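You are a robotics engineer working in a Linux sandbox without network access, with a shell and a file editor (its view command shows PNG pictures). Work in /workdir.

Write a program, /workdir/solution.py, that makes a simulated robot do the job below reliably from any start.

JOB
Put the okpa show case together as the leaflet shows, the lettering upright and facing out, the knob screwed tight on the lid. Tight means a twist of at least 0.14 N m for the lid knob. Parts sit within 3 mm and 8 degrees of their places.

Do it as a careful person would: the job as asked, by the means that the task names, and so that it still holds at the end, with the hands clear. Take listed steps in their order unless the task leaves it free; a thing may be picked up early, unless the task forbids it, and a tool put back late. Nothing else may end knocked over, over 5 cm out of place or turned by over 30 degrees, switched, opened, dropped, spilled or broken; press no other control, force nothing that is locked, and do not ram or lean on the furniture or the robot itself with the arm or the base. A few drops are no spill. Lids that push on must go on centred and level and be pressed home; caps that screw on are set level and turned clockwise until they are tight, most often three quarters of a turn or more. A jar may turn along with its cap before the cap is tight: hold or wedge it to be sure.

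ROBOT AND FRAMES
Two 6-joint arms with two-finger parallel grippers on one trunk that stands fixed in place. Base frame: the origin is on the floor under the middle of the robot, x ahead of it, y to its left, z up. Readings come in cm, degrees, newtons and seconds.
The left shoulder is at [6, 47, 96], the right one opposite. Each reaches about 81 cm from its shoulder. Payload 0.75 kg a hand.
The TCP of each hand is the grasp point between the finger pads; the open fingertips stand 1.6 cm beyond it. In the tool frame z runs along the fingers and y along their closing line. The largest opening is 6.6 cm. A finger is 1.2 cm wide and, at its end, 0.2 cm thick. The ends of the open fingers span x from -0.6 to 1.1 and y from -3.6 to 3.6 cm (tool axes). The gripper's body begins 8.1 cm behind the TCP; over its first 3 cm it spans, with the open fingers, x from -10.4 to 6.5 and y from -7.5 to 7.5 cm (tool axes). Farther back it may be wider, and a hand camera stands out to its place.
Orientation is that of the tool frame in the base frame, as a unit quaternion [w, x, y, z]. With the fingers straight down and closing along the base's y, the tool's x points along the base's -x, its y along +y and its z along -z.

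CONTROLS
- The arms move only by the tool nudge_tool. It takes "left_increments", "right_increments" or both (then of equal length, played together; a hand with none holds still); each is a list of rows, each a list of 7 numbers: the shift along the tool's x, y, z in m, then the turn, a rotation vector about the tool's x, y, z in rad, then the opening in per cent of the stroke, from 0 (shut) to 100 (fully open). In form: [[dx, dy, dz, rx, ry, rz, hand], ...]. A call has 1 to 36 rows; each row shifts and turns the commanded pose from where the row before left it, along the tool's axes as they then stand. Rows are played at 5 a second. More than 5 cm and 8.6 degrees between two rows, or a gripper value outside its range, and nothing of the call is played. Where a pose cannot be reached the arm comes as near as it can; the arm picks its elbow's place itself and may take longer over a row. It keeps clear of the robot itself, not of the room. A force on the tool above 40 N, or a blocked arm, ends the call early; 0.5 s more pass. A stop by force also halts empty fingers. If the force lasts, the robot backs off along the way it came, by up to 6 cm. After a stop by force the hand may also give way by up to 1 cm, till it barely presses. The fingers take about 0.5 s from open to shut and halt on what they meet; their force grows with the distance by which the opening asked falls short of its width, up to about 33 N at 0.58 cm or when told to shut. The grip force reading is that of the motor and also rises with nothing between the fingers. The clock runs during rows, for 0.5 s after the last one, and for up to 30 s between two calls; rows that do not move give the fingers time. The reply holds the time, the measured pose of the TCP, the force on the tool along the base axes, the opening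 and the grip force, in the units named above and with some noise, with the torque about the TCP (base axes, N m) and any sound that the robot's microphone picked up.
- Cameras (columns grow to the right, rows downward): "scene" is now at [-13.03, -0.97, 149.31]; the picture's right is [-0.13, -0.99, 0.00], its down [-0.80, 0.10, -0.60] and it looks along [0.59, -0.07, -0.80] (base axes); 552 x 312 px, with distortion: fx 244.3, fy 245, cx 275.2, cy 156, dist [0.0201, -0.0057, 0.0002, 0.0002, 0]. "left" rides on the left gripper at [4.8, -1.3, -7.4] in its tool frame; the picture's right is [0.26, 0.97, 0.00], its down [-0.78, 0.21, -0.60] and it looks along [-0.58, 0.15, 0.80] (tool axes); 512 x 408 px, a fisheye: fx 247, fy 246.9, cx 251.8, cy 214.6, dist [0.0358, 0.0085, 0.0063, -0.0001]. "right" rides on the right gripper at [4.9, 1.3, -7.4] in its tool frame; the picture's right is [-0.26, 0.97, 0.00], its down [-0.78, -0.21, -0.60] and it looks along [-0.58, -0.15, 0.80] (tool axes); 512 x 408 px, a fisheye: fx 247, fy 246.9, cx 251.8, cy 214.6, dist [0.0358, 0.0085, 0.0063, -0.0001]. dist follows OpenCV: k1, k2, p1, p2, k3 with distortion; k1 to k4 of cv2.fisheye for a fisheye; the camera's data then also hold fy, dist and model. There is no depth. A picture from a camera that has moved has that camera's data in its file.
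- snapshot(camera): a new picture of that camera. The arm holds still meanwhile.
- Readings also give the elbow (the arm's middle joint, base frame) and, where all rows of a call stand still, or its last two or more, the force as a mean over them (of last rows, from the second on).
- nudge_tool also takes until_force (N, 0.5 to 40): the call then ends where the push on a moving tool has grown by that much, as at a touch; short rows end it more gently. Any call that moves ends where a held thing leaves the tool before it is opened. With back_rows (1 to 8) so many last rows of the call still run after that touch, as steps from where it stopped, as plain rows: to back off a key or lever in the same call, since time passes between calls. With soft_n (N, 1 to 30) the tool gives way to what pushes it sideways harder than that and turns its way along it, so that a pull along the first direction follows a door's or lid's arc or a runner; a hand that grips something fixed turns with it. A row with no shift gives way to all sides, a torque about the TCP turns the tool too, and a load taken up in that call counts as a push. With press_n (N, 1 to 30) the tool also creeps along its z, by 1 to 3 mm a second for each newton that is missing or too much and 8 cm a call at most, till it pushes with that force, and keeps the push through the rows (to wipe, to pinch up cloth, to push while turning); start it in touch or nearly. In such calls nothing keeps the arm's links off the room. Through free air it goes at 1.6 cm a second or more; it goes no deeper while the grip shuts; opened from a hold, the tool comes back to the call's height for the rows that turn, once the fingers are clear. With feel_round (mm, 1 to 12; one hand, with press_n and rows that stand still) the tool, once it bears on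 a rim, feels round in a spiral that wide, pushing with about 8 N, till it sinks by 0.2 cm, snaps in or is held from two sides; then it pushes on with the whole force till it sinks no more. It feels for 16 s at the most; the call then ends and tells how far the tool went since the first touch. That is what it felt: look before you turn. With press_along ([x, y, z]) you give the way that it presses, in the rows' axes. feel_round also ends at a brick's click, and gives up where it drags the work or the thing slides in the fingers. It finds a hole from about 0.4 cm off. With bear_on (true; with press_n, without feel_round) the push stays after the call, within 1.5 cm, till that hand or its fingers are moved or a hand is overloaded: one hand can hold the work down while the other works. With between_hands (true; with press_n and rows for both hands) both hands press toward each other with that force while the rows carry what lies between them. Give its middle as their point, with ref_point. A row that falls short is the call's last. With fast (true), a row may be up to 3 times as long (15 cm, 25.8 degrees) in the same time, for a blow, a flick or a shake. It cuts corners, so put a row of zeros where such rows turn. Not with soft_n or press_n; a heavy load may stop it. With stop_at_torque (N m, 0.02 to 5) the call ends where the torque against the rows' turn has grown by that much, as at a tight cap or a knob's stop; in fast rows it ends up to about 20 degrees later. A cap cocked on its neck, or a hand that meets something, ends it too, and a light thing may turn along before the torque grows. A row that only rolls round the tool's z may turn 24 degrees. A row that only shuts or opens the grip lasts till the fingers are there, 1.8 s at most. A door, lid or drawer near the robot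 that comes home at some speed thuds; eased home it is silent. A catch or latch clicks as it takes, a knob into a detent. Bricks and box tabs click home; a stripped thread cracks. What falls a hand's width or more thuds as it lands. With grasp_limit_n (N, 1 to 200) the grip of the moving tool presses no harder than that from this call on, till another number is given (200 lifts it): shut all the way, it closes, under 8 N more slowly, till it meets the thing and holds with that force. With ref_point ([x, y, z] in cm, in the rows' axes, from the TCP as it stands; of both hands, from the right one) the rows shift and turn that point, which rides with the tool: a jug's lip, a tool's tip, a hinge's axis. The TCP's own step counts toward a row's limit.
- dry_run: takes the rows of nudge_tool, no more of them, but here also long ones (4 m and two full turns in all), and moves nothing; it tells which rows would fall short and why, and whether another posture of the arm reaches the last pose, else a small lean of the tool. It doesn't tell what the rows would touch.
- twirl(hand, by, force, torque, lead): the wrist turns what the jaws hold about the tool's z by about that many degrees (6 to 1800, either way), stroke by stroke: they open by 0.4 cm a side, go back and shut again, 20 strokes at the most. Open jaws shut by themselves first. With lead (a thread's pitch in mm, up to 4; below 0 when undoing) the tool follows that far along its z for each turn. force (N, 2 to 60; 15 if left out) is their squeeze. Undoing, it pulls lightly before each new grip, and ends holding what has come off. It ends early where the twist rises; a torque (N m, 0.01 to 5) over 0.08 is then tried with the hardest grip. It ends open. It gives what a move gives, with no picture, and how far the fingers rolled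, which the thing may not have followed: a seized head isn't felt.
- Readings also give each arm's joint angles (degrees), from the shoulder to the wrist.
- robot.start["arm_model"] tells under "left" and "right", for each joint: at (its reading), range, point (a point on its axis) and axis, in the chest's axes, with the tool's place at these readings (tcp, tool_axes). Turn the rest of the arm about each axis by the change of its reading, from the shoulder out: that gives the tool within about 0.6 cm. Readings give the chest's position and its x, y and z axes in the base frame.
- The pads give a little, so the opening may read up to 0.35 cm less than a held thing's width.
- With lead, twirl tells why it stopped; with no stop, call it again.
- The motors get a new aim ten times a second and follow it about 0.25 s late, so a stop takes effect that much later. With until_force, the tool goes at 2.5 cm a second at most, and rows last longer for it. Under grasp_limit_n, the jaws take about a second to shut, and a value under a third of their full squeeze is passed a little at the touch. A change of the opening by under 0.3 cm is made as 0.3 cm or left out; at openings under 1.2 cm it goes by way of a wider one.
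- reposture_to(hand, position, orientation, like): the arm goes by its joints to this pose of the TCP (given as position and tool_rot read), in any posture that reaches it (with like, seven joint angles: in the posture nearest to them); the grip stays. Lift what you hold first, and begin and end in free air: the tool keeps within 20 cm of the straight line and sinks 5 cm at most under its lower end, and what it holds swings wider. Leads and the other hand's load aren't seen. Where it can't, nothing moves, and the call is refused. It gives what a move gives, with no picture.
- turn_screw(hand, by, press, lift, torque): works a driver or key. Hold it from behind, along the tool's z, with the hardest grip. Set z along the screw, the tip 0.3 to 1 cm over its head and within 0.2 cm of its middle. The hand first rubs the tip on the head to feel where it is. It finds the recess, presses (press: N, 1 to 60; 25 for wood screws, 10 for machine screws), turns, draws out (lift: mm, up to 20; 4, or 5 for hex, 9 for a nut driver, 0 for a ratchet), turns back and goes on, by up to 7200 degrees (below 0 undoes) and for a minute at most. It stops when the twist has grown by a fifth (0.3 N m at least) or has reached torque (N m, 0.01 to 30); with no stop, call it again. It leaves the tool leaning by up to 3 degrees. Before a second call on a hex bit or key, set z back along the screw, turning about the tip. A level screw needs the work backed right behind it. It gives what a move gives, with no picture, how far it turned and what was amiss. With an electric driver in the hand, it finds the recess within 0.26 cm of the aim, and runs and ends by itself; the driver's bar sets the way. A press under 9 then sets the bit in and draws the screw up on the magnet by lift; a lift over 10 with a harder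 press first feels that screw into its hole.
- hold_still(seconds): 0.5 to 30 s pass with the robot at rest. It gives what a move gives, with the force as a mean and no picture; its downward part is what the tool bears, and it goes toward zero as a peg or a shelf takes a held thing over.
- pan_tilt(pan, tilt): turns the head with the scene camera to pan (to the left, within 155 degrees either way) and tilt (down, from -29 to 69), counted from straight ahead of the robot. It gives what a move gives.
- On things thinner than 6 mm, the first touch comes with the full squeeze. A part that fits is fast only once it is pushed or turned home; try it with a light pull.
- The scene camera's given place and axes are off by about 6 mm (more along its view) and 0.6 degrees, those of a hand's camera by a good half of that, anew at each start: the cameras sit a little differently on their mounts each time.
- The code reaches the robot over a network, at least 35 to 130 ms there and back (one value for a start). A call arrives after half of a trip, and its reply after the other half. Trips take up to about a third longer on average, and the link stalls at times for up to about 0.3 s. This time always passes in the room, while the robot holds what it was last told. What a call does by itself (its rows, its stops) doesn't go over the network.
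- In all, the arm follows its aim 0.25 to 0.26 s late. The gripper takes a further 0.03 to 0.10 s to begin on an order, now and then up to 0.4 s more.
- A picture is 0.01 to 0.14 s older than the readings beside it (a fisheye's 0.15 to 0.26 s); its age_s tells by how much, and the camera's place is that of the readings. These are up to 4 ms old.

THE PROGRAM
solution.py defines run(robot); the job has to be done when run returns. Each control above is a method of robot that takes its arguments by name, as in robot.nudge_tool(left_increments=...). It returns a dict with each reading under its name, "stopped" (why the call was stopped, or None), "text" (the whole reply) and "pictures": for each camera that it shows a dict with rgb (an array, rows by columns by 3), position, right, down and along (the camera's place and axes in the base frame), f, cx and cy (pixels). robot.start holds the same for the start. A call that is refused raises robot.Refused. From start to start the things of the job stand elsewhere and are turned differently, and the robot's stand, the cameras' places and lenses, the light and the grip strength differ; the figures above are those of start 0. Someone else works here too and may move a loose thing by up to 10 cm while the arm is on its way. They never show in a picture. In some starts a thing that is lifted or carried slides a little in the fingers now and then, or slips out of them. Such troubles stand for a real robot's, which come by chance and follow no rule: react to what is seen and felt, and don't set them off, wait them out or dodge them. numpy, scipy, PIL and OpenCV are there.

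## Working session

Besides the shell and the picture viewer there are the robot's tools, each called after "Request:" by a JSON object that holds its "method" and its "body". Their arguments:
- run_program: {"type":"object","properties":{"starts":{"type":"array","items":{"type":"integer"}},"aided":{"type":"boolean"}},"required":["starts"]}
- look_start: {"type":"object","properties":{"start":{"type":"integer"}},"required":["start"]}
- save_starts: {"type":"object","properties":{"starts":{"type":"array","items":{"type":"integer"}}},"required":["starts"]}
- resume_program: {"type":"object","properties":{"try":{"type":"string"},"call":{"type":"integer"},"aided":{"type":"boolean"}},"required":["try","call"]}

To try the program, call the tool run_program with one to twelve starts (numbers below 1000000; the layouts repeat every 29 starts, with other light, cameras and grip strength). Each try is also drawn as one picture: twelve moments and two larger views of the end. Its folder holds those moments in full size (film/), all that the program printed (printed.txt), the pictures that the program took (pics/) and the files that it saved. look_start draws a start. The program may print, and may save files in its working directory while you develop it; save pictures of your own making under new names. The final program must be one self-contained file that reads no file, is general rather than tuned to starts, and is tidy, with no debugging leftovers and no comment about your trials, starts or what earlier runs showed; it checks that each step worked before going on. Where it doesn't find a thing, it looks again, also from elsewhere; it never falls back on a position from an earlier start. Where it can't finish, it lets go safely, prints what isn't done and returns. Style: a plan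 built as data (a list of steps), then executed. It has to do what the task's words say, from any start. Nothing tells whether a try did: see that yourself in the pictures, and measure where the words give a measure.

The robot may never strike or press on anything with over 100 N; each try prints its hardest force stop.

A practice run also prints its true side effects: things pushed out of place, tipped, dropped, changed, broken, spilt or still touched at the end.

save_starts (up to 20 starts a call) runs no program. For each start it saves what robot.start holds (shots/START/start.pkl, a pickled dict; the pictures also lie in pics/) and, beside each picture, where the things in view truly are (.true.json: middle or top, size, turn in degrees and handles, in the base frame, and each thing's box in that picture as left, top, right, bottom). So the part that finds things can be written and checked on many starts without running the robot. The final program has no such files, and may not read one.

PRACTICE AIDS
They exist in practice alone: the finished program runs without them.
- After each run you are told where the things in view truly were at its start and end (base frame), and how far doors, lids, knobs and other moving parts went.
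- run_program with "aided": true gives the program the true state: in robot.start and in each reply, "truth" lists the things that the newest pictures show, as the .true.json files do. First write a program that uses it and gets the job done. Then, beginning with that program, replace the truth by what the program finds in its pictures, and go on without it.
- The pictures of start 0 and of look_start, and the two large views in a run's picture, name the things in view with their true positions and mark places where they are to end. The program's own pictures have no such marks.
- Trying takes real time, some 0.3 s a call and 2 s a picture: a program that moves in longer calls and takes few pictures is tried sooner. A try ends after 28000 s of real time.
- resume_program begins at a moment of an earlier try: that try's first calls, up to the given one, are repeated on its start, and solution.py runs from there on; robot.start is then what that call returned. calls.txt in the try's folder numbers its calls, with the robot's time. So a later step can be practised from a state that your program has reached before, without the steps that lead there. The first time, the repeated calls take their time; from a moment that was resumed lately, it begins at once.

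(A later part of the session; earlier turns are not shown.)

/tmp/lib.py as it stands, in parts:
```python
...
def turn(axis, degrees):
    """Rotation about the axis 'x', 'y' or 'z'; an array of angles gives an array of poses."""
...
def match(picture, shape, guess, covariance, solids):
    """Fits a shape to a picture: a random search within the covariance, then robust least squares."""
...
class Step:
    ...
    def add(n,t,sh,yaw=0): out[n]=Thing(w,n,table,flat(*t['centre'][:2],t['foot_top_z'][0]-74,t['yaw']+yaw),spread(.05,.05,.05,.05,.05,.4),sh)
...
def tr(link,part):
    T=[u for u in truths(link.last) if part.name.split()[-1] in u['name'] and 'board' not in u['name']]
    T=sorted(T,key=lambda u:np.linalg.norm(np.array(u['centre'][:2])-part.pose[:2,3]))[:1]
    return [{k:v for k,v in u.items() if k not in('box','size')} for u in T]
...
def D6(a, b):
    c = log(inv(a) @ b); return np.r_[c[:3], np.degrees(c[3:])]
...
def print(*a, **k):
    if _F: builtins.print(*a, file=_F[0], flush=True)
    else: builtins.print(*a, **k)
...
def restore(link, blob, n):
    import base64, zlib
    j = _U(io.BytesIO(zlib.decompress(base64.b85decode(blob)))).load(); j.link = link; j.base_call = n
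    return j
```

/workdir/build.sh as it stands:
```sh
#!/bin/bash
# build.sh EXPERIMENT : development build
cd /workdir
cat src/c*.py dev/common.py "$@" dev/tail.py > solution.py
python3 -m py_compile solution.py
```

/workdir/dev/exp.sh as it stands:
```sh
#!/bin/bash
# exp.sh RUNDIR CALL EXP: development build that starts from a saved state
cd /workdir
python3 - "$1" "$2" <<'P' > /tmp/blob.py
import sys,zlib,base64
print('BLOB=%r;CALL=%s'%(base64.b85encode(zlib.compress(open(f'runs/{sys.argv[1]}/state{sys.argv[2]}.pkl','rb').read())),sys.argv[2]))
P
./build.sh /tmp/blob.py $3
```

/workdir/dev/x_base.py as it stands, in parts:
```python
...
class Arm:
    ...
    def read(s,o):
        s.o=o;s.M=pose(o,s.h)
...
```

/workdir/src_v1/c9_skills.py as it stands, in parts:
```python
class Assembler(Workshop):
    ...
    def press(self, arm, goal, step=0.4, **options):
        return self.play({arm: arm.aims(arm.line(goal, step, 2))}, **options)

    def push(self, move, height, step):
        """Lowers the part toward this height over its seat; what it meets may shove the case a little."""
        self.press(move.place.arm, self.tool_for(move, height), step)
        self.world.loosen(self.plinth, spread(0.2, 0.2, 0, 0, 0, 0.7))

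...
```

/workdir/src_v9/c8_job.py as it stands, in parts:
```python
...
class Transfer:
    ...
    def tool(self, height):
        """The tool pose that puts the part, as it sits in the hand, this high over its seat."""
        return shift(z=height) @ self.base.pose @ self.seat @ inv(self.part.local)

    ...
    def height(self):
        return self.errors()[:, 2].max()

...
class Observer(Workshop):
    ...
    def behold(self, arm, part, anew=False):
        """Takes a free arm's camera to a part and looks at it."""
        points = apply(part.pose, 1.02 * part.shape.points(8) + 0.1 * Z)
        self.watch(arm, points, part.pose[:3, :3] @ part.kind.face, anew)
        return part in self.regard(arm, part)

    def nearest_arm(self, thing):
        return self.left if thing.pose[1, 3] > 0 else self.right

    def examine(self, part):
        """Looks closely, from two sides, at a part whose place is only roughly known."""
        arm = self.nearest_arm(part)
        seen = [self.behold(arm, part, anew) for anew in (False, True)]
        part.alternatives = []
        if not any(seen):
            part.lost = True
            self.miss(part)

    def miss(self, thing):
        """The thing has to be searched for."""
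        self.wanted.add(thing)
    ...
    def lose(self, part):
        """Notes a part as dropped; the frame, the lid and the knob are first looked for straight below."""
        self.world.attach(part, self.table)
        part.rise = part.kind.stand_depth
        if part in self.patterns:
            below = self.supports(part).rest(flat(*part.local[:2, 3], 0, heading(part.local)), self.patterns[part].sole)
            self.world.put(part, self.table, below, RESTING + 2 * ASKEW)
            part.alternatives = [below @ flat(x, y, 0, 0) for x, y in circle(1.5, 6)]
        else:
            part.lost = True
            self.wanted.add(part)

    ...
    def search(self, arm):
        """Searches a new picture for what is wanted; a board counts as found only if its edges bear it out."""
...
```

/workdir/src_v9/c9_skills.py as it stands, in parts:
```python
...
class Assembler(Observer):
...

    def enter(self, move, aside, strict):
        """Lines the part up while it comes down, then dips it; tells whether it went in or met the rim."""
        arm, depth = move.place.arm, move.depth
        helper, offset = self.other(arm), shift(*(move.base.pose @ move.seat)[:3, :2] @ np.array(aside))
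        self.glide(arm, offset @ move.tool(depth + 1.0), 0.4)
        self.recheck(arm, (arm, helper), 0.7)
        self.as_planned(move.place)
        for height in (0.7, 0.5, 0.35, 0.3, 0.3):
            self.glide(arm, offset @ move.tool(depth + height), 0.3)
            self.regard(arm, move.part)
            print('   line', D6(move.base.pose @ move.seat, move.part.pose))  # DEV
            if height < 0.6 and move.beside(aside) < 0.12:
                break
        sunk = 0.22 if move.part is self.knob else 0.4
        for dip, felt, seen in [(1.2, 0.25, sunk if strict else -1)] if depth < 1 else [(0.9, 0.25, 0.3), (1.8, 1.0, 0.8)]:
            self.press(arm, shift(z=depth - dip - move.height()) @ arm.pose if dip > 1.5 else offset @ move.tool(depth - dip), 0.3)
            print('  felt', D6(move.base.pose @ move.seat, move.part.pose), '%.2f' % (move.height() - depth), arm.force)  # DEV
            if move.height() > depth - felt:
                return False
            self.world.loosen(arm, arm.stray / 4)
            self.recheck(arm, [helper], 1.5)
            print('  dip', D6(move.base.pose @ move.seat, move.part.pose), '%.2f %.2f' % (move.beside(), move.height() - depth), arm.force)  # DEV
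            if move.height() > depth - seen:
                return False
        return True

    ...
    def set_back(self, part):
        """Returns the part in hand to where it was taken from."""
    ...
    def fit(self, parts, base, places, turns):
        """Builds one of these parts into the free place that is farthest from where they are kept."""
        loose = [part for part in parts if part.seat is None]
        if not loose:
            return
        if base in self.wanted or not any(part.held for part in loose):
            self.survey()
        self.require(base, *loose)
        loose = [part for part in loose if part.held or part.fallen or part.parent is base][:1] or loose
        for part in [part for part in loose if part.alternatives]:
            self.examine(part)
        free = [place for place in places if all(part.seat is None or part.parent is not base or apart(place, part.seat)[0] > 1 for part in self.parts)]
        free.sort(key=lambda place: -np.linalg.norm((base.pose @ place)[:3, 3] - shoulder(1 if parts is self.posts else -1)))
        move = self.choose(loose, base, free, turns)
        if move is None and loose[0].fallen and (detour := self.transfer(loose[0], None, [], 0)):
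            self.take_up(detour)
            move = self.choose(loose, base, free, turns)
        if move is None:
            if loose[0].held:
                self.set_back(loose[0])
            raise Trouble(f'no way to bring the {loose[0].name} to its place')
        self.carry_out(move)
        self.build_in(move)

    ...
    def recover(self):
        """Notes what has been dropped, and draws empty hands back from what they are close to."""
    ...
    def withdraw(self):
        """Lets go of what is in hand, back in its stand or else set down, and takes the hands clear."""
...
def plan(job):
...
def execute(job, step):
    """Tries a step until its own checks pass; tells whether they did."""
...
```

```bash
cd /workdir && python3 - <<'EOF'
import glob,re,numpy as np,collections
rows=[]
for f in sorted(glob.glob('runs/0[234]*/dev.txt')):
    cur=None
    for l in open(f).read().split('\n'):
        m=re.match(r'.*?(knob|lid|top frame|post|short pane|plain pane|lettered pane) +cost',l)
        if m: cur=m.group(1)
        if cur=='post' and '  felt' in l:
            m=re.search(r'\] +(-?[\d.]+) \[',l)
            if m: rows.append((float(m.group(1)),f[5:-8]))
v=np.array([r[0] for r in rows]);print(np.histogram(v,[-3,-1.4,-1,-.7,-.5,-.35,-.25,-.12,0,.2,2]))
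print(collections.Counter(r[1] for r in rows if -.5<r[0]<-.1).most_common(8))
def sub(f,a,b):
    s=open(f).read();assert s.count(a)==1,(a,s.count(a));open(f,'w').write(s.replace(a,b))
f='src/c9_skills.py'
sub(f,'''    def enter(self, move, aside, strict):
''','''    def wiggle(self, move, offset, height):
        """A post that sits turned in the fingers sticks in the mouth of its socket; it is turned to and fro under the push."""
        post = move.part
        for angle in (3.5, -7, 3.5) if move.height() < move.depth - 0.1 else ():
            if move.height() > move.depth - 0.5:
                post.local = post.local @ turn('z', angle)
                self.press(move.place.arm, offset @ move.tool(height), 0.3)
                print('  wiggle', angle, '%.2f' % (move.height() - move.depth), tr(self.link, post))  # DEV

    def enter(self, move, aside, strict):
''')
sub(f,'''            print('  felt', D6(''','''            if move.part in self.posts:
                self.wiggle(move, offset, depth - dip)
            print('  felt', D6(''')
sub(f,'''                self.set_back(loose[0])
            raise''','''                self.set_back(loose[0])
            elif loose[0] in self.patterns:
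                self.wanted.add(loose[0])
            raise''')
f='src/c8_job.py'
sub(f,'''        arm = self.nearest_arm(part)
        seen = [self.behold(arm, part, anew) for anew in (False, True)]
        part.alternatives = []
        if not any(seen):
''','''        arm = self.nearest_arm(part)
        seen = [self.behold(arm, part, anew) for anew in (False, True)]
        if sum(seen) == 1:
            self.behold(arm, part, True)
        part.alternatives = []
        if not any(seen):
''')
sub(f,'''        """Notes a part as dropped; the frame, the lid and the knob are first looked for straight below."""''',
'''        """Notes a part as dropped.  The frame and the lid are first looked for straight below; so is the knob, unless it shows elsewhere."""''')
sub(f,'''        else:
            part.lost = True
            self.wanted.add(part)
''','''        else:
            part.lost = True
        if part not in (self.frame, self.lid):
            self.wanted.add(part)
''')
EOF
cat > dev/k11.py <<'EOF'
def main(link):
    job = restore(link, BLOB, CALL)
    for step in plan(job)[4:5]:
        job.recover(); execute(job, step)
    job.withdraw()
EOF
dev/exp.sh 043_start124 193 dev/k11.py
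```

```text
(array([365,  31, 323,  14,   0,   2,  19,  21,  31,   2]), array([-3.  , -1.4 , -1.  , -0.7 , -0.5 , -0.35, -0.25, -0.12,  0.  ,
        0.2 ,  2.  ]))
[('043_start124', 9), ('024_start2', 4), ('023_start11', 2), ('027_start58', 2), ('032_start85', 2), ('023_start1', 1), ('034_start96', 1), ('034_start97', 1)]
```

Request:
{"method": "resume_program", "body": {"try": "043_start124", "call": 193, "aided": true}}

```text
start 124: the program ran to its end; ended at 364 s after 63 calls; force stops 0; side effects: none; picture: runs/044_start124/film.png
truly, at the start (base frame, cm): show case plinth middle [49.1, -4.5, 75.3], turned 180.0 degrees; corner post middle [61.0, 36.7, 82.6], turned 88.0 degrees; corner post middle [60.7, 30.7, 82.6], turned -92.0 degrees; corner post middle [60.5, 24.7, 82.6], turned 178.0 degrees; corner post middle [60.2, 18.7, 82.6], turned -2.0 degrees; top frame middle [42.3, 30.1, 75.8], turned -105.0 degrees; lettered pane middle [50.7, -36.3, 81.2], turned -93.0 degrees; short pane middle [54.4, -36.5, 81.2], turned -93.0 degrees; short pane middle [58.1, -36.7, 81.2], turned -93.0 degrees; long plain pane middle [61.8, -36.9, 81.2], turned -93.0 degrees; show case lid middle [39.3, -35.7, 76.8], turned -93.0 degrees; lid knob middle [64.5, 12.6, 75.8], turned -129.0 degrees; pane board middle [47.1, -36.1, 75.5], turned -93.0 degrees; yellow t-shirt middle [65.0, 54.4, 77.5], its own corners (two of the hem, then the upper outer ends) [[64.5, 46.3, 74.2], [62.7, 53.9, 74.1], [74.8, 56.0, 74.1], [57.7, 48.3, 74.3]], the middle of its top edge [70.3, 63.6, 74.2], 17% lying open
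truly, at the end (base frame, cm): show case plinth middle [42.1, -8.5, 75.3], turned 180.0 degrees; corner post middle [30.5, -16.5, 82.3], turned 0.0 degrees; corner post middle [53.5, -16.6, 82.3], turned 90.0 degrees; corner post middle [53.6, -0.6, 82.3], turned 180.0 degrees; corner post middle [60.2, 18.7, 82.6], turned -2.0 degrees; top frame middle [42.3, 30.1, 75.8], turned -105.0 degrees; lettered pane middle [50.7, -36.3, 81.2], turned -93.0 degrees; short pane middle [54.4, -36.5, 81.2], turned -93.0 degrees; short pane middle [58.1, -36.7, 81.2], turned -93.0 degrees; long plain pane middle [61.8, -36.9, 81.2], turned -93.0 degrees; show case lid middle [39.3, -35.7, 76.8], turned -93.0 degrees; lid knob middle [64.5, 12.6, 75.8], turned -129.0 degrees; pane board middle [47.1, -36.1, 75.5], turned -93.0 degrees; post board middle [48.0, 26.7, 75.3], turned -92.0 degrees
```

```bash
cd /workdir && cut -c1-200 runs/044_start124/dev.txt | grep -v "in hand" | head -30; cat > dev/k12.py <<'EOF'
def main(link):
    job = restore(link, BLOB, CALL)
    job.recover()
    for step in plan(job)[-2:]:
        if not execute(job, step): break
    job.withdraw()
EOF
dev/exp.sh 043_start118 443 dev/k12.py
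```

```text
post          cost 0.1 seat [11.5  8. ] | l tilt 54 at [ 0.1 -0.3 10.1] c0.0 c0.1 d0
   line [ 0.   -0.09  2.51 -0.15  0.03  0.05]
   line [ 0.08  0.16  2.75  0.36 -0.07 -0.37]
   line [ 0.01 -0.12  2.24 -0.19  0.08 -0.02]
   wide 15 l lid same 0.95 [-0.32  0.13 -0.07 -0.12  0.03 -0.04]
   line [-0.03 -0.07  2.58  0.05 -0.21  0.05]
  felt [-0.17  0.15  2.03  0.74  0.16  0.19] 0.05 [-3.   3.3  7. ]
   line [ 0.02 -0.08  2.54  0.    0.12 -0.11]
   line [ 0.06 -0.11  2.48 -0.16 -0.15  0.26]
  felt [-0.36  0.25  2.05  0.62  0.62  0.34] 0.07 [-1.9  2.9  3.3]
   line [-0.14  0.15  2.87 -0.05  0.14  0.19]
   line [-0.24  0.2   2.6  -0.01  0.38 -0.01]
   line [-0.19  0.25  2.56  0.22  0.33 -0.09]
   line [-0.18  0.26  2.57  0.23  0.32 -0.1 ]
   line [ 0.1   0.14  2.08  0.04 -0.38  0.27]
  felt [-0.1   0.44  2.06  0.68  0.2   0.16] 0.07 [-4.8  4.4  5. ]
   line [-0.11 -0.15  2.73  0.2   0.16 -0.2 ]
   line [-0.08 -0.22  2.48 -0.19  0.09  0.18]
  wiggle 3.5 -0.09 [{'name': 'corner post', 'centre': [53.6, -0.6, 84.2], 'yaw': 173.0, 'tilt': 0, 'foot_top_z': [76.4, 91.9]}]
  wiggle -7 -0.51 [{'name': 'corner post', 'centre': [53.5, -0.7, 83.7], 'yaw': 179.0, 'tilt': 1, 'foot_top_z': [75.9, 91.5]}]
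  felt [-0.11  0.04  1.48  0.01  0.52 -0.16] -0.51 [ 6.5 -5.6 -1.2]
  dip [ 0.02 -0.06  1.49 -1.06  0.51 -0.35] 0.06 -0.49 [ 6.5 -5.6 -1.2]
  felt [ 0.05 -0.02  0.37 -1.03  0.44 -0.35] -1.61 [ 1.8 -0.4  1.4]
  dip [ 0.08 -0.06  0.36 -1.13  0.47 -0.42] 0.09 -1.62 [ 1.8 -0.4  1.4]
  down -0.7 [-0.1   0.14  0.06  0.56 -0.09  0.04] [-3.   2.3  5.9]
  left 2 [-0.07 -0.04  0.06  0.04  0.04  1.47] [0.02 0.03 0.02 0.14 0.13 0.59]
DONE 60 stand post 3 in the plinth cpu 10
  truth [{'name': 'corner post', 'centre': [53.6, -0.6, 82.3], 'yaw': 180.0, 'tilt': 0, 'foot_top_z': [74.6, 90.1]}] [ 53.13  -0.54  74.59   0.04  -0.04 179.65]
```

Request:
{"method": "resume_program", "body": {"try": "043_start118", "call": 443, "aided": true}}

```text
start 118: the program ran to its end; ended at 1007 s after 113 calls; force stops 0; side effects: none; picture: runs/045_start118/film.png
truly, at the start (base frame, cm): show case plinth middle [37.9, 4.2, 75.3], turned 85.0 degrees; corner post middle [56.8, 45.1, 82.6], turned 91.0 degrees; corner post middle [56.9, 39.1, 82.6], turned -89.0 degrees; corner post middle [57.1, 33.1, 82.6], turned -179.0 degrees; corner post middle [57.2, 27.1, 82.6], turned 1.0 degrees; top frame middle [39.0, 34.1, 75.8], turned -89.0 degrees; lettered pane middle [46.1, -25.5, 81.2], turned -90.0 degrees; short pane middle [49.8, -25.5, 81.2], turned -90.0 degrees; short pane middle [53.5, -25.5, 81.2], turned -90.0 degrees; long plain pane middle [57.2, -25.5, 81.2], turned -90.0 degrees; show case lid middle [34.7, -25.5, 76.8], turned -90.0 degrees; lid knob middle [52.9, 31.9, 76.1], turned -90.0 degrees; pane board middle [42.5, -25.5, 75.5], turned -90.0 degrees; post board middle [44.5, 34.3, 75.3], turned -89.0 degrees; show case leaflet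 middle [72.5, 3.4, 87.3], turned -89.0 degrees
truly, at the end (base frame, cm): show case plinth middle [33.3, 3.4, 75.3], turned 90.0 degrees; corner post middle [25.4, 15.0, 82.3], turned -91.0 degrees; corner post middle [25.2, -8.1, 82.3], turned -1.0 degrees; top frame middle [33.3, 3.4, 90.2], turned 89.0 degrees; lettered pane middle [25.2, 3.5, 82.9], turned -91.0 degrees; short pane middle [33.2, -8.1, 82.9], turned 0.0 degrees; show case lid middle [33.3, 3.5, 92.3], turned 89.0 degrees; lid knob middle [33.3, 3.5, 94.3], turned -62.0 degrees; post board middle [44.5, 34.3, 75.3], turned -89.0 degrees; pane board middle [42.5, -25.5, 75.5], turned -90.0 degrees
```

```bash
cd /workdir && ls && cat build.sh && cat dev/final.py && wc -l src/* && ls runs | tail -20
```

```text
__pycache__
build.sh
dev
final_v1.py
pics
runs
shots
solution.py
src
src_v1
src_v2
src_v3
src_v4
src_v5
src_v6
src_v7
src_v8
src_v9
start0
#!/bin/bash
# build.sh EXPERIMENT : development build
cd /workdir
cat src/c*.py dev/common.py "$@" dev/tail.py > solution.py
python3 -m py_compile solution.py
"""builds the clean program into the given file"""
import glob,re,sys
parts=[open(f).read().strip('\n') for f in sorted(glob.glob('/workdir/src/c*.py'))]
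s='\n\n\n'.join(parts)+'\n'
s=s.replace('''(found - shape.share)
                 , probe, found  # DEV
                 )''','(found - shape.share))')
s=''.join(l for l in s.splitlines(True) if '# DEV' not in l)
open(sys.argv[1],'w').write(s)
compile(s,'x','exec')
print(len(s.splitlines()),'lines; longest',max(map(len,s.splitlines())),'; prints',s.count('print('))
   181 src/c1_geometry.py
   183 src/c2_shapes.py
   218 src/c3_vision.py
   206 src/c4_world.py
   146 src/c5_arm.py
   332 src/c6_planning.py
   147 src/c7_finding.py
   455 src/c8_job.py
   533 src/c9_skills.py
  2401 total
037_start105
038_start100
039_start100
040_start100
041_start100
042_start100
043_start113
043_start114
043_start115
043_start116
043_start117
043_start118
043_start119
043_start120
043_start121
043_start122
043_start123
043_start124
044_start124
045_start118
```

```bash
cd /workdir && python3 dev/final.py /workdir/solution.py && cp solution.py final_v2.py && sed -n 1,620p solution.py
```

```text
2373 lines; longest 152 ; prints 3
"""Builds the okpa show case: plinth, posts, panes, top frame, lid and knob.

Lengths are in cm and angles in degrees.  A pose is a 4 x 4 matrix; a small change of a pose is a
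6-vector (shift, rotation vector in radians) along its own axes.
"""
import contextlib
import itertools
from collections import Counter
from dataclasses import astuple, dataclass, field, replace
from functools import cached_property

import cv2
import numpy as np
from scipy.ndimage import gaussian_filter1d, maximum_filter1d
from scipy.optimize import linprog
from scipy.sparse.csgraph import dijkstra
from scipy.spatial import ConvexHull
from scipy.spatial.transform import Rotation

X, Y, Z = np.eye(3)


class Trouble(Exception):
    """A step did not work out."""


class NoWay(Trouble):
    """An arm has no clear way to its goal."""


# ---------------------------------------------------------------------------------------- geometry

def pose(rotation=np.eye(3), position=(0, 0, 0)):
    out = np.eye(4)
    out[:3, :3], out[:3, 3] = rotation, position
    return out


def shift(x=0.0, y=0.0, z=0.0):
    return pose(position=(x, y, z))


def turn(axis, degrees):
    """Rotation about the axis 'x', 'y' or 'z'; an array of angles gives an array of poses."""
    angle = np.radians(degrees)
    i, j = {'x': (1, 2), 'y': (2, 0), 'z': (0, 1)}[axis]
    out = np.tile(np.eye(4), np.shape(angle) + (1, 1))
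    out[..., i, i] = out[..., j, j] = np.cos(angle)
    out[..., j, i], out[..., i, j] = np.sin(angle), -np.sin(angle)
    return out


def inv(m):
    return pose(m[:3, :3].T, -m[:3, :3].T @ m[:3, 3])


def apply(m, points):
    return np.asarray(points, float) @ np.swapaxes(m[..., :3, :3], -1, -2) + (m[:3, 3] if m.ndim == 2 else m[:, None, :3, 3])


def exp(change):
    return pose(Rotation.from_rotvec(change[3:]).as_matrix(), change[:3])


def log(m):
    return np.r_[m[:3, 3], Rotation.from_matrix(m[:3, :3]).as_rotvec()]


def adjoint(m):
    r = m[:3, :3]
    return np.block([[r, np.cross(m[:3, 3], r.T).T], [np.zeros((3, 3)), r]])


def unit(v):
    return v / (np.linalg.norm(v, axis=-1, keepdims=True) + 1e-12)


def dot(a, b):
    return (a * b).sum(-1)


def ramp(values, low, high):
    return np.clip((values - low) / (high - low), 0, 1)


def grid(*axes):
    return np.stack(np.meshgrid(*axes, indexing='ij'), -1).reshape(-1, len(axes))


def spread(*values):
    """Covariance from the standard deviations of three shifts (cm) and three turns (degrees)."""
    return np.diag(np.r_[values[:3], np.radians(values[3:])] ** 2)


def seen_from(frame, covariance):
    """A covariance along the axes of this frame, restated along those of the frame in which it is given."""
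    return adjoint(frame) @ covariance @ adjoint(frame).T


def apart(a, b):
    """Distance and angle between two poses."""
    change = log(inv(a) @ b)
    return np.linalg.norm(change[:3]), np.degrees(np.linalg.norm(change[3:]))


def between(a, b, step=1.0, angle=3.0):
    """Poses on the straight way from a (left out) to b."""
    distance, degrees = apart(a, b)
    count = int(max(1, np.ceil(distance / step), np.ceil(degrees / angle)))
    return [a @ exp(log(inv(a) @ b) * (i + 1) / count) for i in range(count)]


def heading(m):
    return np.degrees(np.arctan2(m[1, 0], m[0, 0]))


def wrap(degrees, period=360.0):
    return (degrees + period / 2) % period - period / 2


def flat(x, y, z, yaw):
    return shift(x, y, z) @ turn('z', yaw)


def pointing(azimuth, tilt, roll=0.0):
    """Tool orientation: fingers down, then tilted toward the azimuth, the camera on the low side."""
    return turn('z', azimuth) @ turn('y', 180 - tilt) @ turn('z', roll)


# -------------------------------------------------------------------------------------- kinematics

UPPER_ARM, FOREARM, WRIST_TO_TCP = np.array([6.0, 0.0, 30.0]), 30.0, 20.0
REACH = 58.7


def shoulder(side):
    return np.array([6.0, 47.0 * side, 96.0])


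def links(q, side):
    """Frames after each joint, then the tool's; q may be an array of postures."""
    q = np.moveaxis(np.asarray(q, float), -1, 0)
    steps = [shift(*shoulder(side)) @ turn('z', -side * q[0]), turn('y', q[1]),
             shift(*UPPER_ARM) @ turn('y', q[2] - 90), shift(FOREARM) @ turn('x', -side * q[3]),
             turn('y', q[4]), turn('x', -side * q[5]), shift(WRIST_TO_TCP) @ turn('y', 90)]
    return list(itertools.accumulate(steps, np.matmul))


def forward(q, side):
    return links(q, side)[-1]


def screws(q, side):
    """Twist of the tool in the base frame for each radian of each joint."""
    axes = (-side * Z, Y, Y, -side * X, Y, -side * X)
    return np.array([adjoint(link)[:, 3:] @ axis for link, axis in zip(links(q, side), axes)]).T


def stretch(tool, side):
    """Distance from the shoulder to the wrist."""
    return np.linalg.norm(tool[:3, 3] - WRIST_TO_TCP * tool[:3, 2] - shoulder(side))


def inverse(tool, side):
    """Joint angles for a tool pose, elbow up and wrist bent the usual way."""
    wrist = tool[:3, 3] - WRIST_TO_TCP * tool[:3, 2] - shoulder(side)
    upper, span = np.linalg.norm(UPPER_ARM), np.linalg.norm(wrist)
    crank = np.degrees(np.arctan2(UPPER_ARM[0], UPPER_ARM[2]))

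    def corner(a, b, opposite):
        return np.degrees(np.arccos(np.clip((a * a + b * b - opposite ** 2) / (2 * a * b), -1, 1)))

    waist = np.degrees(np.arctan2(wrist[1], wrist[0]))
    lift = np.degrees(np.arccos(wrist[2] / span)) - corner(upper, span, FOREARM) - crank
    elbow = 180 - corner(upper, FOREARM, span) + crank
    r = inv(turn('z', waist) @ turn('y', lift + elbow - 90)) @ tool @ turn('y', -90)
    first, bend, last = np.degrees([np.arctan2(r[1, 0], -r[2, 0]), np.arccos(np.clip(r[0, 0], -1, 1)),
                                    np.arctan2(r[0, 1], r[0, 2])])
    return np.array([-side * waist, lift, elbow, -side * first, bend, -side * last])


# ------------------------------------------------------------------------------------------ shapes

@dataclass
class Edge:
    """An edge between two faces, and how its inner side looks as an outline and with both faces in view."""
    start: np.ndarray
    end: np.ndarray
    normal: np.ndarray
    other: np.ndarray
    outline: str
    crease: str = 'crease'

    def moved(self, by):
        return Edge(*apply(by, [self.start, self.end]), *[by[:3, :3] @ n for n in (self.normal, self.other)], self.outline, self.crease)


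@dataclass
class Shape:
    """Edges for the cameras, boxes (low and high corner) for collisions, and boxes that block the view.

    The shape counts as seen where this share of the points on its edges is found, and at least so many.
    """
    edges: list
    boxes: list
    screens: list | None = None
    share: float = 0.45
    least: int = 20

    def __post_init__(self):
        self.screens = self.boxes if self.screens is None else self.screens

    @cached_property
    def columns(self):
        return [np.array(column) for column in zip(*map(astuple, self.edges))]

    def points(self, spacing=1.5):
        return np.vstack([box_points(low, high, spacing) for low, high in self.boxes])


def box_points(low, high, spacing):
    points = grid(*[np.linspace(a, b, int(np.ceil((b - a) / spacing)) + 1) for a, b in zip(low, high)])
    return points[(np.isclose(points, low) | np.isclose(points, high)).any(1)]


def oblong(half_x, half_y, x=0.0, y=0.0):
    return [(x + half_x, y + half_y), (x - half_x, y + half_y), (x - half_x, y - half_y), (x + half_x, y - half_y)]


def block(half_x, half_y, bottom, top, x=0.0, y=0.0):
    return np.array([x - half_x, y - half_y, bottom]), np.array([x + half_x, y + half_y, top])


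def prism(outline, bottom, top, cue, which='top bottom sides'):
    """Edges of an upright prism; a clockwise outline gives those of a hole."""
    outline = np.array(outline, float)
    normals = [unit(np.array([dy, -dx, 0])) for dx, dy in np.roll(outline, -1, 0) - outline]
    edges = []
    for i, (a, b) in enumerate(zip(outline, np.roll(outline, -1, 0))):
        if 'top' in which:
            edges.append(Edge(np.r_[a, top], np.r_[b, top], Z, normals[i], cue))
        if 'bottom' in which:
            edges.append(Edge(np.r_[a, bottom], np.r_[b, bottom], -Z, normals[i], cue))
        if 'sides' in which and np.cross(normals[i - 1], normals[i])[2] > 0:
            edges.append(Edge(np.r_[a, bottom], np.r_[a, top], normals[i - 1], normals[i], cue))
    return edges


def mark(outline, height, cue):
    return [Edge(e.start, e.end, Z, Z, cue, cue) for e in prism(outline, height, height, cue, 'top')]


def lathe(profile, cue, count=12):
    """Edges of a turned body, from its radius at each height; only its outline is looked for."""
    rings = np.array([np.c_[circle(radius, count), np.full(count, height)] for radius, height in profile])
    faces = unit(np.cross(np.roll(rings[:-1], -1, 1) - rings[:-1], rings[1:] - rings[:-1]))
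    faces = np.concatenate([np.tile(-Z, (1, count, 1)), faces, np.tile(Z, (1, count, 1))])
    return ([Edge(ring[i - 1], ring[i], faces[k, i - 1], faces[k + 1, i - 1], cue, '') for k, ring in enumerate(rings) for i in range(count)]
            + [Edge(rings[k, i], rings[k + 1, i], faces[k + 1, i - 1], faces[k + 1, i], cue, '')
               for k in range(len(rings) - 1) for i in range(count)])


def circle(radius, count):
    angles = 2 * np.pi * np.arange(count) / count
    return np.c_[np.cos(angles), np.sin(angles)] * radius


CORNERS = ((1, 1), (-1, 1), (-1, -1), (1, -1))
CASE_HALF, SOCKET_AT = (13.0, 9.5), np.array([11.5, 8.0])
PLINTH_TOP, SOCKET_DEPTH, SOCKET_HALF = 2.6, 2.0, 1.05
POST_HALF, POST_LENGTH, GROOVE_HALF, GROOVE_DEPTH, BEVEL = 1.0, 15.5, 0.2, 0.5, (0.15, 0.3)
POST_FLIP = shift(z=POST_LENGTH) @ turn('z', 90) @ turn('x', 180)
PANE_HEIGHT, PANE_HALF, LONG_PANE, SHORT_PANE = 12.6, 0.15, 10.9, 7.4
FRAME_HEIGHT, FRAME_INNER, FRAME_SOCKET = 1.8, (10.0, 6.5), 0.8
LID_HALF, LID_PLATE, LID_PLUG, BOSS_RADIUS, BOSS_TOP, STUD_TOP = (11.18, 7.68), (0.7, 1.3), (9.9, 6.4), 1.3, 2.7, 3.8
KNOB_RADIUS, KNOB_HEIGHT, STUD_RADIUS, THREAD_START = 1.65, 2.4, 0.29, 3.1
BOARD_HALF, BOARD_TOP, RACK_TOP = (16.0, 14.0), 0.9, 2.7
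POST_RACK = block(2.3, 11.5, BOARD_TOP, RACK_TOP, 12.55, 1.5)
POST_STANDS = [flat(12.55, y, BOARD_TOP, yaw) for y, yaw in ((-7.5, 0), (-1.5, 180), (4.5, -90), (10.5, 90))]
SLOTS, SLOT_HALF, COMB_AT, COMB_HALF, COMB_TOP = (3.62, 7.32, 11.02, 14.72), 0.22, 5.0, 0.78, 3.14
PANE_STANDS = [flat(x, 0, BOARD_TOP, -90) for x in SLOTS]
LEAFLET, LEAFLET_LEAN = (42.0, 31.0), 38.0


def plinth_shape():
    edges = prism(oblong(*CASE_HALF), 0, PLINTH_TOP, 'blue') + mark(oblong(10, 6.5), PLINTH_TOP + 0.08, '-blue')
    for corner in CORNERS:
        edges += mark(oblong(SOCKET_HALF, SOCKET_HALF, *SOCKET_AT * corner), PLINTH_TOP, '-light')
    return Shape(edges, [block(*CASE_HALF, 0, PLINTH_TOP)])


def post_shape():
    """The grooves face +x and +y; the ends are bevelled and the grooves flare there."""
    (inset, rise), a, g, d = BEVEL, POST_HALF, GROOVE_HALF, POST_HALF - GROOVE_DEPTH

    def outline(a, g):
        return [(-a, -a), (a, -a), (a, -g), (d, -g), (d, g), (a, g), (a, a), (g, a), (g, d), (-g, d), (-g, a), (-a, a)]

    edges = prism(outline(a, g), rise, POST_LENGTH - rise, 'any', 'sides')
    for end, up, which in ((0, -1, 'bottom'), (POST_LENGTH, 1, 'top')):
        level = end - up * rise
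        for outer, inner in zip(prism(outline(a, g), level, level, 'any', which), prism(outline(a - inset, g + inset), end, end, 'any', which)):
            if outer.start @ outer.other > d + 0.1:
                bevel = unit(outer.other * rise + inner.normal * inset)
                edges += [Edge(inner.start, inner.end, inner.normal, bevel, 'any'), Edge(outer.start, outer.end, outer.other, bevel, 'any')]
    cores = [((-a, -a), (d, d)), ((d, -a), (a, -g)), ((-a, d), (-g, a)), ((g, g), (a, a))]
    return Shape(edges, [block(a, a, 0, POST_LENGTH)], [(np.r_[low, rise], np.r_[high, POST_LENGTH - rise]) for low, high in cores])


def pane_shape(half_length):
    edges = [replace(edge, crease='') for edge in prism(oblong(half_length, PANE_HALF), 0, PANE_HEIGHT, 'glass')]
    return Shape(edges, [block(half_length, PANE_HALF, 0, PANE_HEIGHT)], [], 0.25, 10)


def frame_shape():
    (a, b), (c, d) = CASE_HALF, FRAME_INNER
    edges = prism(oblong(a, b), 0, FRAME_HEIGHT, 'blue') + prism(oblong(c, d)[::-1], 0, FRAME_HEIGHT, 'blue')
    return Shape(edges, [block((a - c) / 2, b, 0, FRAME_HEIGHT, x=s * (a + c) / 2) for s in (1, -1)]
                 + [block(a, (b - d) / 2, 0, FRAME_HEIGHT, y=s * (b + d) / 2) for s in (1, -1)])


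def lid_shape():
    edges = prism(oblong(*LID_HALF), *LID_PLATE, 'light') + lathe([(BOSS_RADIUS, LID_PLATE[1]), (BOSS_RADIUS, BOSS_TOP)], 'any')
    return Shape(edges + lathe([(STUD_RADIUS, BOSS_TOP), (STUD_RADIUS, STUD_TOP)], 'any', 6),
                 [block(*LID_HALF, *LID_PLATE), block(*LID_PLUG, 0, LID_PLATE[0]), block(0.85, 0.85, LID_PLATE[1], BOSS_TOP)])


def knob_shape():
    profile = [(KNOB_RADIUS - 0.02, 0), (KNOB_RADIUS, KNOB_HEIGHT - 0.24), (KNOB_RADIUS - 0.2, KNOB_HEIGHT)]
    return Shape(lathe(profile, 'red'), [block(1.3, 1.3, 0, KNOB_HEIGHT)], [block(1, 1, 0, KNOB_HEIGHT)], least=10)


def post_board_shape():
    return Shape(prism(oblong(*BOARD_HALF), 0, BOARD_TOP, 'wood'), [block(*BOARD_HALF, 0, BOARD_TOP), POST_RACK])


def pane_board_shape():
    """The panes stand in the slots of two combs."""
    plate, edges = block(*BOARD_HALF, 0, BOARD_TOP), prism(oblong(*BOARD_HALF), 0, BOARD_TOP, 'wood')
    teeth = [((b - a) / 2 - SLOT_HALF, (a + b) / 2, y) for a, b in zip(SLOTS, SLOTS[1:]) for y in (COMB_AT, -COMB_AT)]
    for half, x, y in teeth:
        edges += prism(oblong(half, COMB_HALF, x, y), BOARD_TOP, COMB_TOP, 'any', 'top sides')
    return Shape(edges, [plate] + [block(np.ptp(SLOTS) / 2 + 1.6, COMB_HALF, BOARD_TOP, COMB_TOP, np.mean(SLOTS), y) for y in (COMB_AT, -COMB_AT)],
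                 [plate] + [block(half, COMB_HALF, BOARD_TOP, COMB_TOP, x, y) for half, x, y in teeth])


def leaflet_shape():
    """It leans back from its foot; the boxes are steps behind its face."""
    run, rise = LEAFLET[1] / 12 * np.array([np.sin(np.radians(LEAFLET_LEAN)), np.cos(np.radians(LEAFLET_LEAN))])
    return Shape([], [block(run, LEAFLET[0] / 2, 0, (i + 1) * rise, (i + 1.5) * run) for i in range(12)], [])


def finger_corners(opening, side):
    """Corners of the hull of one finger, in the tool frame."""
    sections = [(1.56, (-0.13, 0.83), (0.0, 0.23)), (-4.5, (-2.3, 2.7), (0.4, 2.9)), (-8.1, (-2.6, 2.7), (0.4, 3.6))]
    return np.array([(x, side * (y + opening / 2), z) for z, xs, ys in sections for x in xs for y in ys])


PAD = np.array([[0.35, 0, -0.5], [0.35, 0, 0.4], [0.35, 0, 1.3]])
CAMERA_BOX = block(2.0, 2.6, -11.0, -6.6, x=4.8)
BODY_BOXES = [block(2.8, 7.5, -11.0, -8.1), block(3.9, 2.6, -15.2, -9.8, x=-6.7), block(4.0, 4.0, -22.0, -11.0)]
GRIPPER_BOXES = [CAMERA_BOX, *BODY_BOXES]


# ------------------------------------------------------------------------------------------ vision

class Picture:
    def __init__(self, data):
        self.rgb = np.asarray(data['rgb'], np.float32)
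        self.focal, self.centre = np.array([data['f'], data.get('fy', data['f'])]), np.array([data['cx'], data['cy']])
        self.dist, self.fisheye = np.r_[data.get('dist', []), np.zeros(5)], data.get('model') == 'fisheye'
        axes = np.array([data['right'], data['down'], data['along']]).T
        self.given = pose(Rotation.from_matrix(axes).as_matrix(), data['position'])
        self.grain = np.percentile(np.linalg.norm(gaussian_filter1d(cv2.blur(self.rgb, (1, 5))[::8], 0.6, axis=1, order=1), axis=2), 25) * 1.25

    def project(self, points):
        """Pixels of points given in the camera's frame."""
        k, xy = self.dist, points[..., :2]
        if self.fisheye:
            radius = np.linalg.norm(xy, axis=-1, keepdims=True) + 1e-9
            t = np.minimum(np.arctan2(radius, points[..., 2:]), 1.6)
            return xy / radius * t * (1 + k[0] * t ** 2 + k[1] * t ** 4 + k[2] * t ** 6 + k[3] * t ** 8) * self.focal + self.centre
        xy = xy / np.maximum(points[..., 2:], 1e-3)
        r2 = np.minimum((xy ** 2).sum(-1, keepdims=True), 3)
        return xy * (1 + k[0] * r2 + k[1] * r2 ** 2) * self.focal + self.centre

    def contains(self, pixels, border=5):
        inside = ((pixels > border) & (pixels < np.array(self.rgb.shape[1::-1]) - 1 - border)).all(-1)
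        return inside & (np.linalg.norm(pixels - self.centre, axis=-1) < 277 - border) if self.fisheye else inside

    def colours(self, pixels):
        pixels = pixels.astype(np.float32)
        return np.maximum(cv2.remap(self.rgb, pixels[..., 0], pixels[..., 1], cv2.INTER_CUBIC, borderMode=cv2.BORDER_REPLICATE), 0)


def cues(rgb):
    red, green, blue = np.moveaxis(rgb, -1, 0)
    total = red + green + blue + 30
    return {'blue': (blue - red) / total * 4, 'wood': (red - blue) / total * 7, 'red': (red - green) / total * 3,
            'light': np.log(total) * 2.5}


def glass_edges(colour):
    """How much each step along lines of colours is like that onto a clear, faintly green pane: strength and likeness."""
    light, green = colour.mean(-1), colour[..., 1] - colour[..., 0]
    steps = 6.5 * gaussian_filter1d(np.stack([light / 5, green]), 2.4, axis=2, order=1)
    light = gaussian_filter1d(light, 2.4, axis=1)
    due = np.stack([(105 - light) * 0.3 / 5, 0.08 * light + 1])
    size = np.linalg.norm(due, axis=0)
    strength = (steps * due).sum(0) / size ** 2
    stray = np.linalg.norm(steps - np.clip(strength, 0, 1.9) * due, axis=0) / size
    return strength, np.clip(1.5 * strength - 0.3, 0, 0.9) / (1 + maximum_filter1d(stray, 7, axis=1) ** 4)


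def box_planes(low, high):
    return np.r_[np.c_[np.eye(3), -high], np.c_[-np.eye(3), low]]


def hidden(points, eye, solids):
    """Which points lie behind one of the convex solids (planes with outward normals)."""
    out = np.zeros(len(points), bool)
    for planes in solids:
        near, far = points @ planes[:, :3].T + planes[:, 3] + 0.03, planes[:, :3] @ eye + planes[:, 3] + 0.03
        crossing = near / np.where(near == far, 1e-9, near - far)
        enter, leave = np.where(near > far, crossing, 0).max(1), np.where(near <= far, crossing, 1).min(1)
        out |= np.maximum(enter, 0) < np.minimum(leave, 1)
    return out


@dataclass
class Probes:
    """Points on the visible edges of a shape, with the edge's direction and its inner side."""
    point: np.ndarray
    along: np.ndarray
    inward: np.ndarray
    cue: np.ndarray
    edge: np.ndarray


def probes(shape, camera, picture, solids, spacing=4.0):
    """The camera's pose and the solids are given in the shape's frame."""
    start, end, normal, other, outline, crease = shape.columns
    eye, to_camera, along = camera[:3, 3], inv(camera), unit(end - start)
    sight = unit(np.cross(along, np.cross(eye - start, along)))
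    (averted, facing), drawn = np.sort([dot(sight, normal), dot(sight, other)], 0), dot(normal, other) > 0.999
    cue, inward = np.where(averted > 0, crease, outline), np.where(drawn[:, None], np.cross(normal, along), -normal - other)
    edgewise = (cue == 'glass') & (np.abs(unit(eye - (start + end) / 2)[:, 1]) < 0.3)
    pixels = picture.project(apply(to_camera, np.linspace(start, end, 40, axis=1)))
    lengths = np.cumsum(np.linalg.norm(np.diff(pixels, axis=1, prepend=pixels[:, :1]), axis=2), 1)
    margin = np.where(crease == '', 1, 3)
    span = lengths[:, -1] - 2 * margin
    counts = np.minimum(span // spacing + 1, 40).astype(int) * ((facing > 0.1 * drawn) & (cue != '') & ~edgewise & (span > 0))
    edge = np.repeat(np.arange(len(counts)), counts)
    places = [np.interp(margin[i] + span[i] * (np.arange(n) + 0.5) / n, lengths[i], np.linspace(0, 1, 40)) for i, n in enumerate(counts) if n]
    point = start[edge] + np.concatenate([[], *places])[:, None] * (end - start)[edge]
    seen = picture.contains(picture.project(apply(to_camera, point))) & ~hidden(point, eye, solids)
    return Probes(point[seen], *[column[edge[seen]] for column in (along, inward, cue)], edge[seen]) if seen.sum() >= shape.least else None


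def scan(picture, camera, probe, width):
    """Looks across each probe: pixel, normal, offsets, gradient in linear light, and likeness to the edge."""
    to_camera = inv(camera)
    pixel, ahead, inside = (picture.project(apply(to_camera, probe.point + 0.01 * d)) for d in (0, probe.along, probe.inward))
    tangent = unit(ahead - pixel)
    normal = tangent[:, ::-1] * [1, -1]
    normal *= np.where(((inside - pixel) * normal).sum(1) < 0, -1, 1)[:, None]
    offsets = np.arange(-width - 4, width + 4.1, 0.5)
    line = pixel[:, None] + normal[:, None] * offsets[:, None]
    colour = np.mean([picture.colours(line + tangent[:, None] * k) for k in range(-2, 3)], 0)
    contrast, gradient = (np.linalg.norm(gaussian_filter1d(c, 1.2, axis=1, order=1), axis=2) for c in (colour, colour ** 2))
    contrast = np.maximum(contrast - picture.grain, 0)
    likeness = contrast / (contrast + 2.5) * picture.contains(line, 1)
    maps = cues(colour)
    for cue in set(probe.cue) - {'any'}:
        rows = probe.cue == cue
        if cue == 'crease':
            likeness[rows] *= 0.5
        elif cue == 'glass':
            wide = np.mean([picture.colours(line[rows] + tangent[rows, None] * k) for k in range(-4, 5)], 0)
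            gradient[rows], likeness[rows] = glass_edges(wide)
            likeness[rows] *= picture.contains(line[rows], 1)
        else:
            level = maps[cue.strip('-')][rows] * (-1 if cue[0] == '-' else 1)
            likeness[rows] *= np.clip(2 * (np.roll(level, -5, 1) - np.roll(level, 5, 1)) - 0.2, 0, 1)
    return pixel, normal, offsets[8:-8], gradient[:, 8:-8], likeness[:, 8:-8]


def nearest_edges(offsets, gradient, likeness):
    """For each probe the offset of the best edge near it, to a fraction of a pixel, and its likeness."""
    rows = np.arange(len(gradient))
    likeness = likeness * (gradient >= np.roll(gradient, 1, 1)) * (gradient >= np.roll(gradient, -1, 1))
    likeness[:, [0, -1]] = 0
    at = np.clip((likeness * np.exp(-0.5 * (offsets / 1.5) ** 2)).argmax(1), 1, len(offsets) - 2)
    before, top, after = (gradient[rows, at + k] for k in (-1, 0, 1))
    return offsets[at] + np.clip(0.25 * (before - after) / np.minimum(before - 2 * top + after, -1e-6), -0.5, 0.5), likeness[rows, at]


@dataclass
class Match:
    """Camera pose in a shape's frame as its edges give it, with the information and the share of edges found."""
    camera: np.ndarray
    information: np.ndarray
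    slope: np.ndarray
    share: float
    good: bool
    evidence: float


def match(picture, shape, guess, covariance, solids):
    """Fits a shape to a picture: a random search within the covariance, then robust least squares."""
    random, prior, change = np.random.default_rng(0), np.linalg.inv(covariance), np.zeros(6)
    width = None
    for _ in range(8):
        camera = guess @ exp(change)
        probe = probes(shape, camera, picture, solids)
        if probe is None:
            return None
        base = picture.project(apply(inv(camera), probe.point))
        motion = np.stack([picture.project(apply(inv(guess @ exp(change + 1e-4 * d)), probe.point)) - base for d in np.eye(6)], -1) / 1e-4
        if width is None:
            doubt = np.percentile(np.sqrt(np.einsum('nij,jk,nik->n', motion, covariance, motion)), 75)
            width, scope = float(np.clip(np.ceil(2.5 * doubt), 4, 32)), 1.0
        pixel, normal, offsets, gradient, likeness = scan(picture, camera, probe, width)
        jacobian, rows = np.einsum('ni,nij->nj', normal, motion), np.arange(len(pixel))
        weight = np.minimum(1, 5 / np.bincount(probe.edge)[probe.edge])
        if width >= 4:
            mean, scatter = np.zeros(6), covariance * scope ** 2 * 1.5
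            for blur in width / np.array([5, 7, 10, 14, 20]):
                score = gaussian_filter1d(maximum_filter1d(likeness ** 2, 2 * int(blur) + 1, axis=1), 2 * blur, axis=1, mode='constant')
                trials = random.multivariate_normal(mean, scatter, 1200, method='eigh', check_valid='ignore')
                columns = np.clip(np.rint(2 * (trials @ jacobian.T + width)).astype(int), 0, len(offsets) - 1)
                total = score[rows, columns] @ np.sqrt(weight) - 0.25 * np.einsum('ni,ij,nj->n', trials + change, prior, trials + change)
                best = trials[np.argsort(-total)[:50]]
                mean, scatter = best.mean(0), np.cov(best.T) * 1.5
            change, width, scope = change + mean, (np.ceil(width * 0.45) if width > 9 else 3.0), scope * 0.45
            continue
        (offset, quality), step = nearest_edges(offsets, gradient, likeness), np.zeros(6)
        for _ in range(8):
            trust = weight * quality ** 2 * (quality > 0.12) / (1 + ((offset - jacobian @ step) / (0.3 * width)) ** 2) ** 2 / 0.35 ** 2
            information = jacobian.T @ (jacobian * trust[:, None])
            step = np.linalg.solve(information + prior, jacobian.T @ (trust * offset) - prior @ change)
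        change, width = change + step, width - 0.5
        if width < 2:
            break
    residual = offset - jacobian @ step
    found = (quality > 0.2) & (np.abs(residual) < 1)
    good = found.mean() >= shape.share and found.sum() >= shape.least
    return Match(guess @ exp(change), information, jacobian.T @ (trust * residual), found.mean(), good, weight @ (found - shape.share))


def grooves(picture, camera, solids):
    """Votes for a post's +x and +y faces bearing its grooves, and not their opposites: a groove is darker than its face."""
    votes, eye = np.zeros(4), camera[:3, 3]
    for i, face in enumerate(turn('z', np.arange(0, 360, 90))):
        points = apply(face, grid([POST_HALF], [-0.55, 0, 0.55], np.linspace(1, POST_LENGTH - 1, 40)))
        pixels = picture.project(apply(inv(camera), points))
        clear = (picture.contains(pixels) & ~hidden(points, eye, solids)).reshape(3, -1).all(0)
        if clear.sum() > 8 and unit(apply(inv(face), eye)[:2] - [POST_HALF, 0])[0] > 0.35:
            light = picture.colours(pixels.reshape(3, -1, 2))[:, clear].sum(2) + 1
            votes[i] = np.sign(0.9 - np.median(light[1] / light[::2].mean(0)))
    return votes[:2] - votes[2:]


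def pin_down(shape, views, at, covariance):
    """Fits a post to several views (picture, camera pose, solids) in turn; returns the evidence, the pose and the grooves' votes."""
    evidence, votes = 0.0, np.zeros(2)
    for picture, camera, solids in views:
        eye, solids = inv(at) @ camera, [planes @ at for planes in solids]
        fit = match(picture, shape, eye, seen_from(inv(eye), covariance), solids + [box_planes(*box) for box in shape.screens])
        if fit is not None:
            at, carry = camera @ inv(fit.camera), adjoint(inv(fit.camera))
            covariance = np.linalg.inv(np.linalg.inv(covariance) + carry.T @ fit.information @ carry) + spread(0.1, 0.1, 0.1, 0.3, 0.3, 0.3)
            evidence, votes = evidence + fit.evidence, votes + grooves(picture, fit.camera, solids)
        if evidence < -3:
            break
    return evidence + votes.sum(), at, votes


# ----------------------------------------------------------------------------- estimate of the room

class Thing:
    """A frame that rides on its parent, with six entries in the world's covariance."""
    stray = spread(0.3, 0.3, 0, 0, 0, 1)

    def __init__(self, world, name, parent, local, covariance, shape=None):
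        self.world, self.name, self.parent, self.local, self.shape = world, name, parent, local, shape
        self.at, self.lost = world.enrol(self, covariance), False

    @property
    def present(self):
        return not self.lost and (self.parent is None or self.parent.present)

    @property
    def pose(self):
        return self.local if self.parent is None else self.parent.pose @ self.local

    def jacobian(self):
        out = np.zeros((6, len(self.world.covariance))) if self.parent is None else self.parent.jacobian()
        out[:, self.at] += adjoint(self.pose)
        return out

    def correct(self, change):
        self.local = self.local @ exp(change)

    @property
    def screens(self):
        return self.shape.screens if self.shape else []

    def solids(self):
        return [box_planes(*box) @ inv(self.pose) for box in self.screens] if self.present else []

    def guesses(self, share):
        """Other places on its parent to try when only this share of its edges is found where it should be."""
        return []


class Hand:
    """The true tool frame: the read joint angles plus lasting offsets and backlash."""
    OFFSET, PLAY, PLAY_TRAVEL = 2.0, np.array([0.17, 0.08, 0.08, 0.15, 0.12, 0.2]), np.array([0.5, 10, 10, 1, 3, 0.5])
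    stray = np.diag(np.radians(np.r_[np.zeros(6), 2.5 * PLAY]) ** 2)
```

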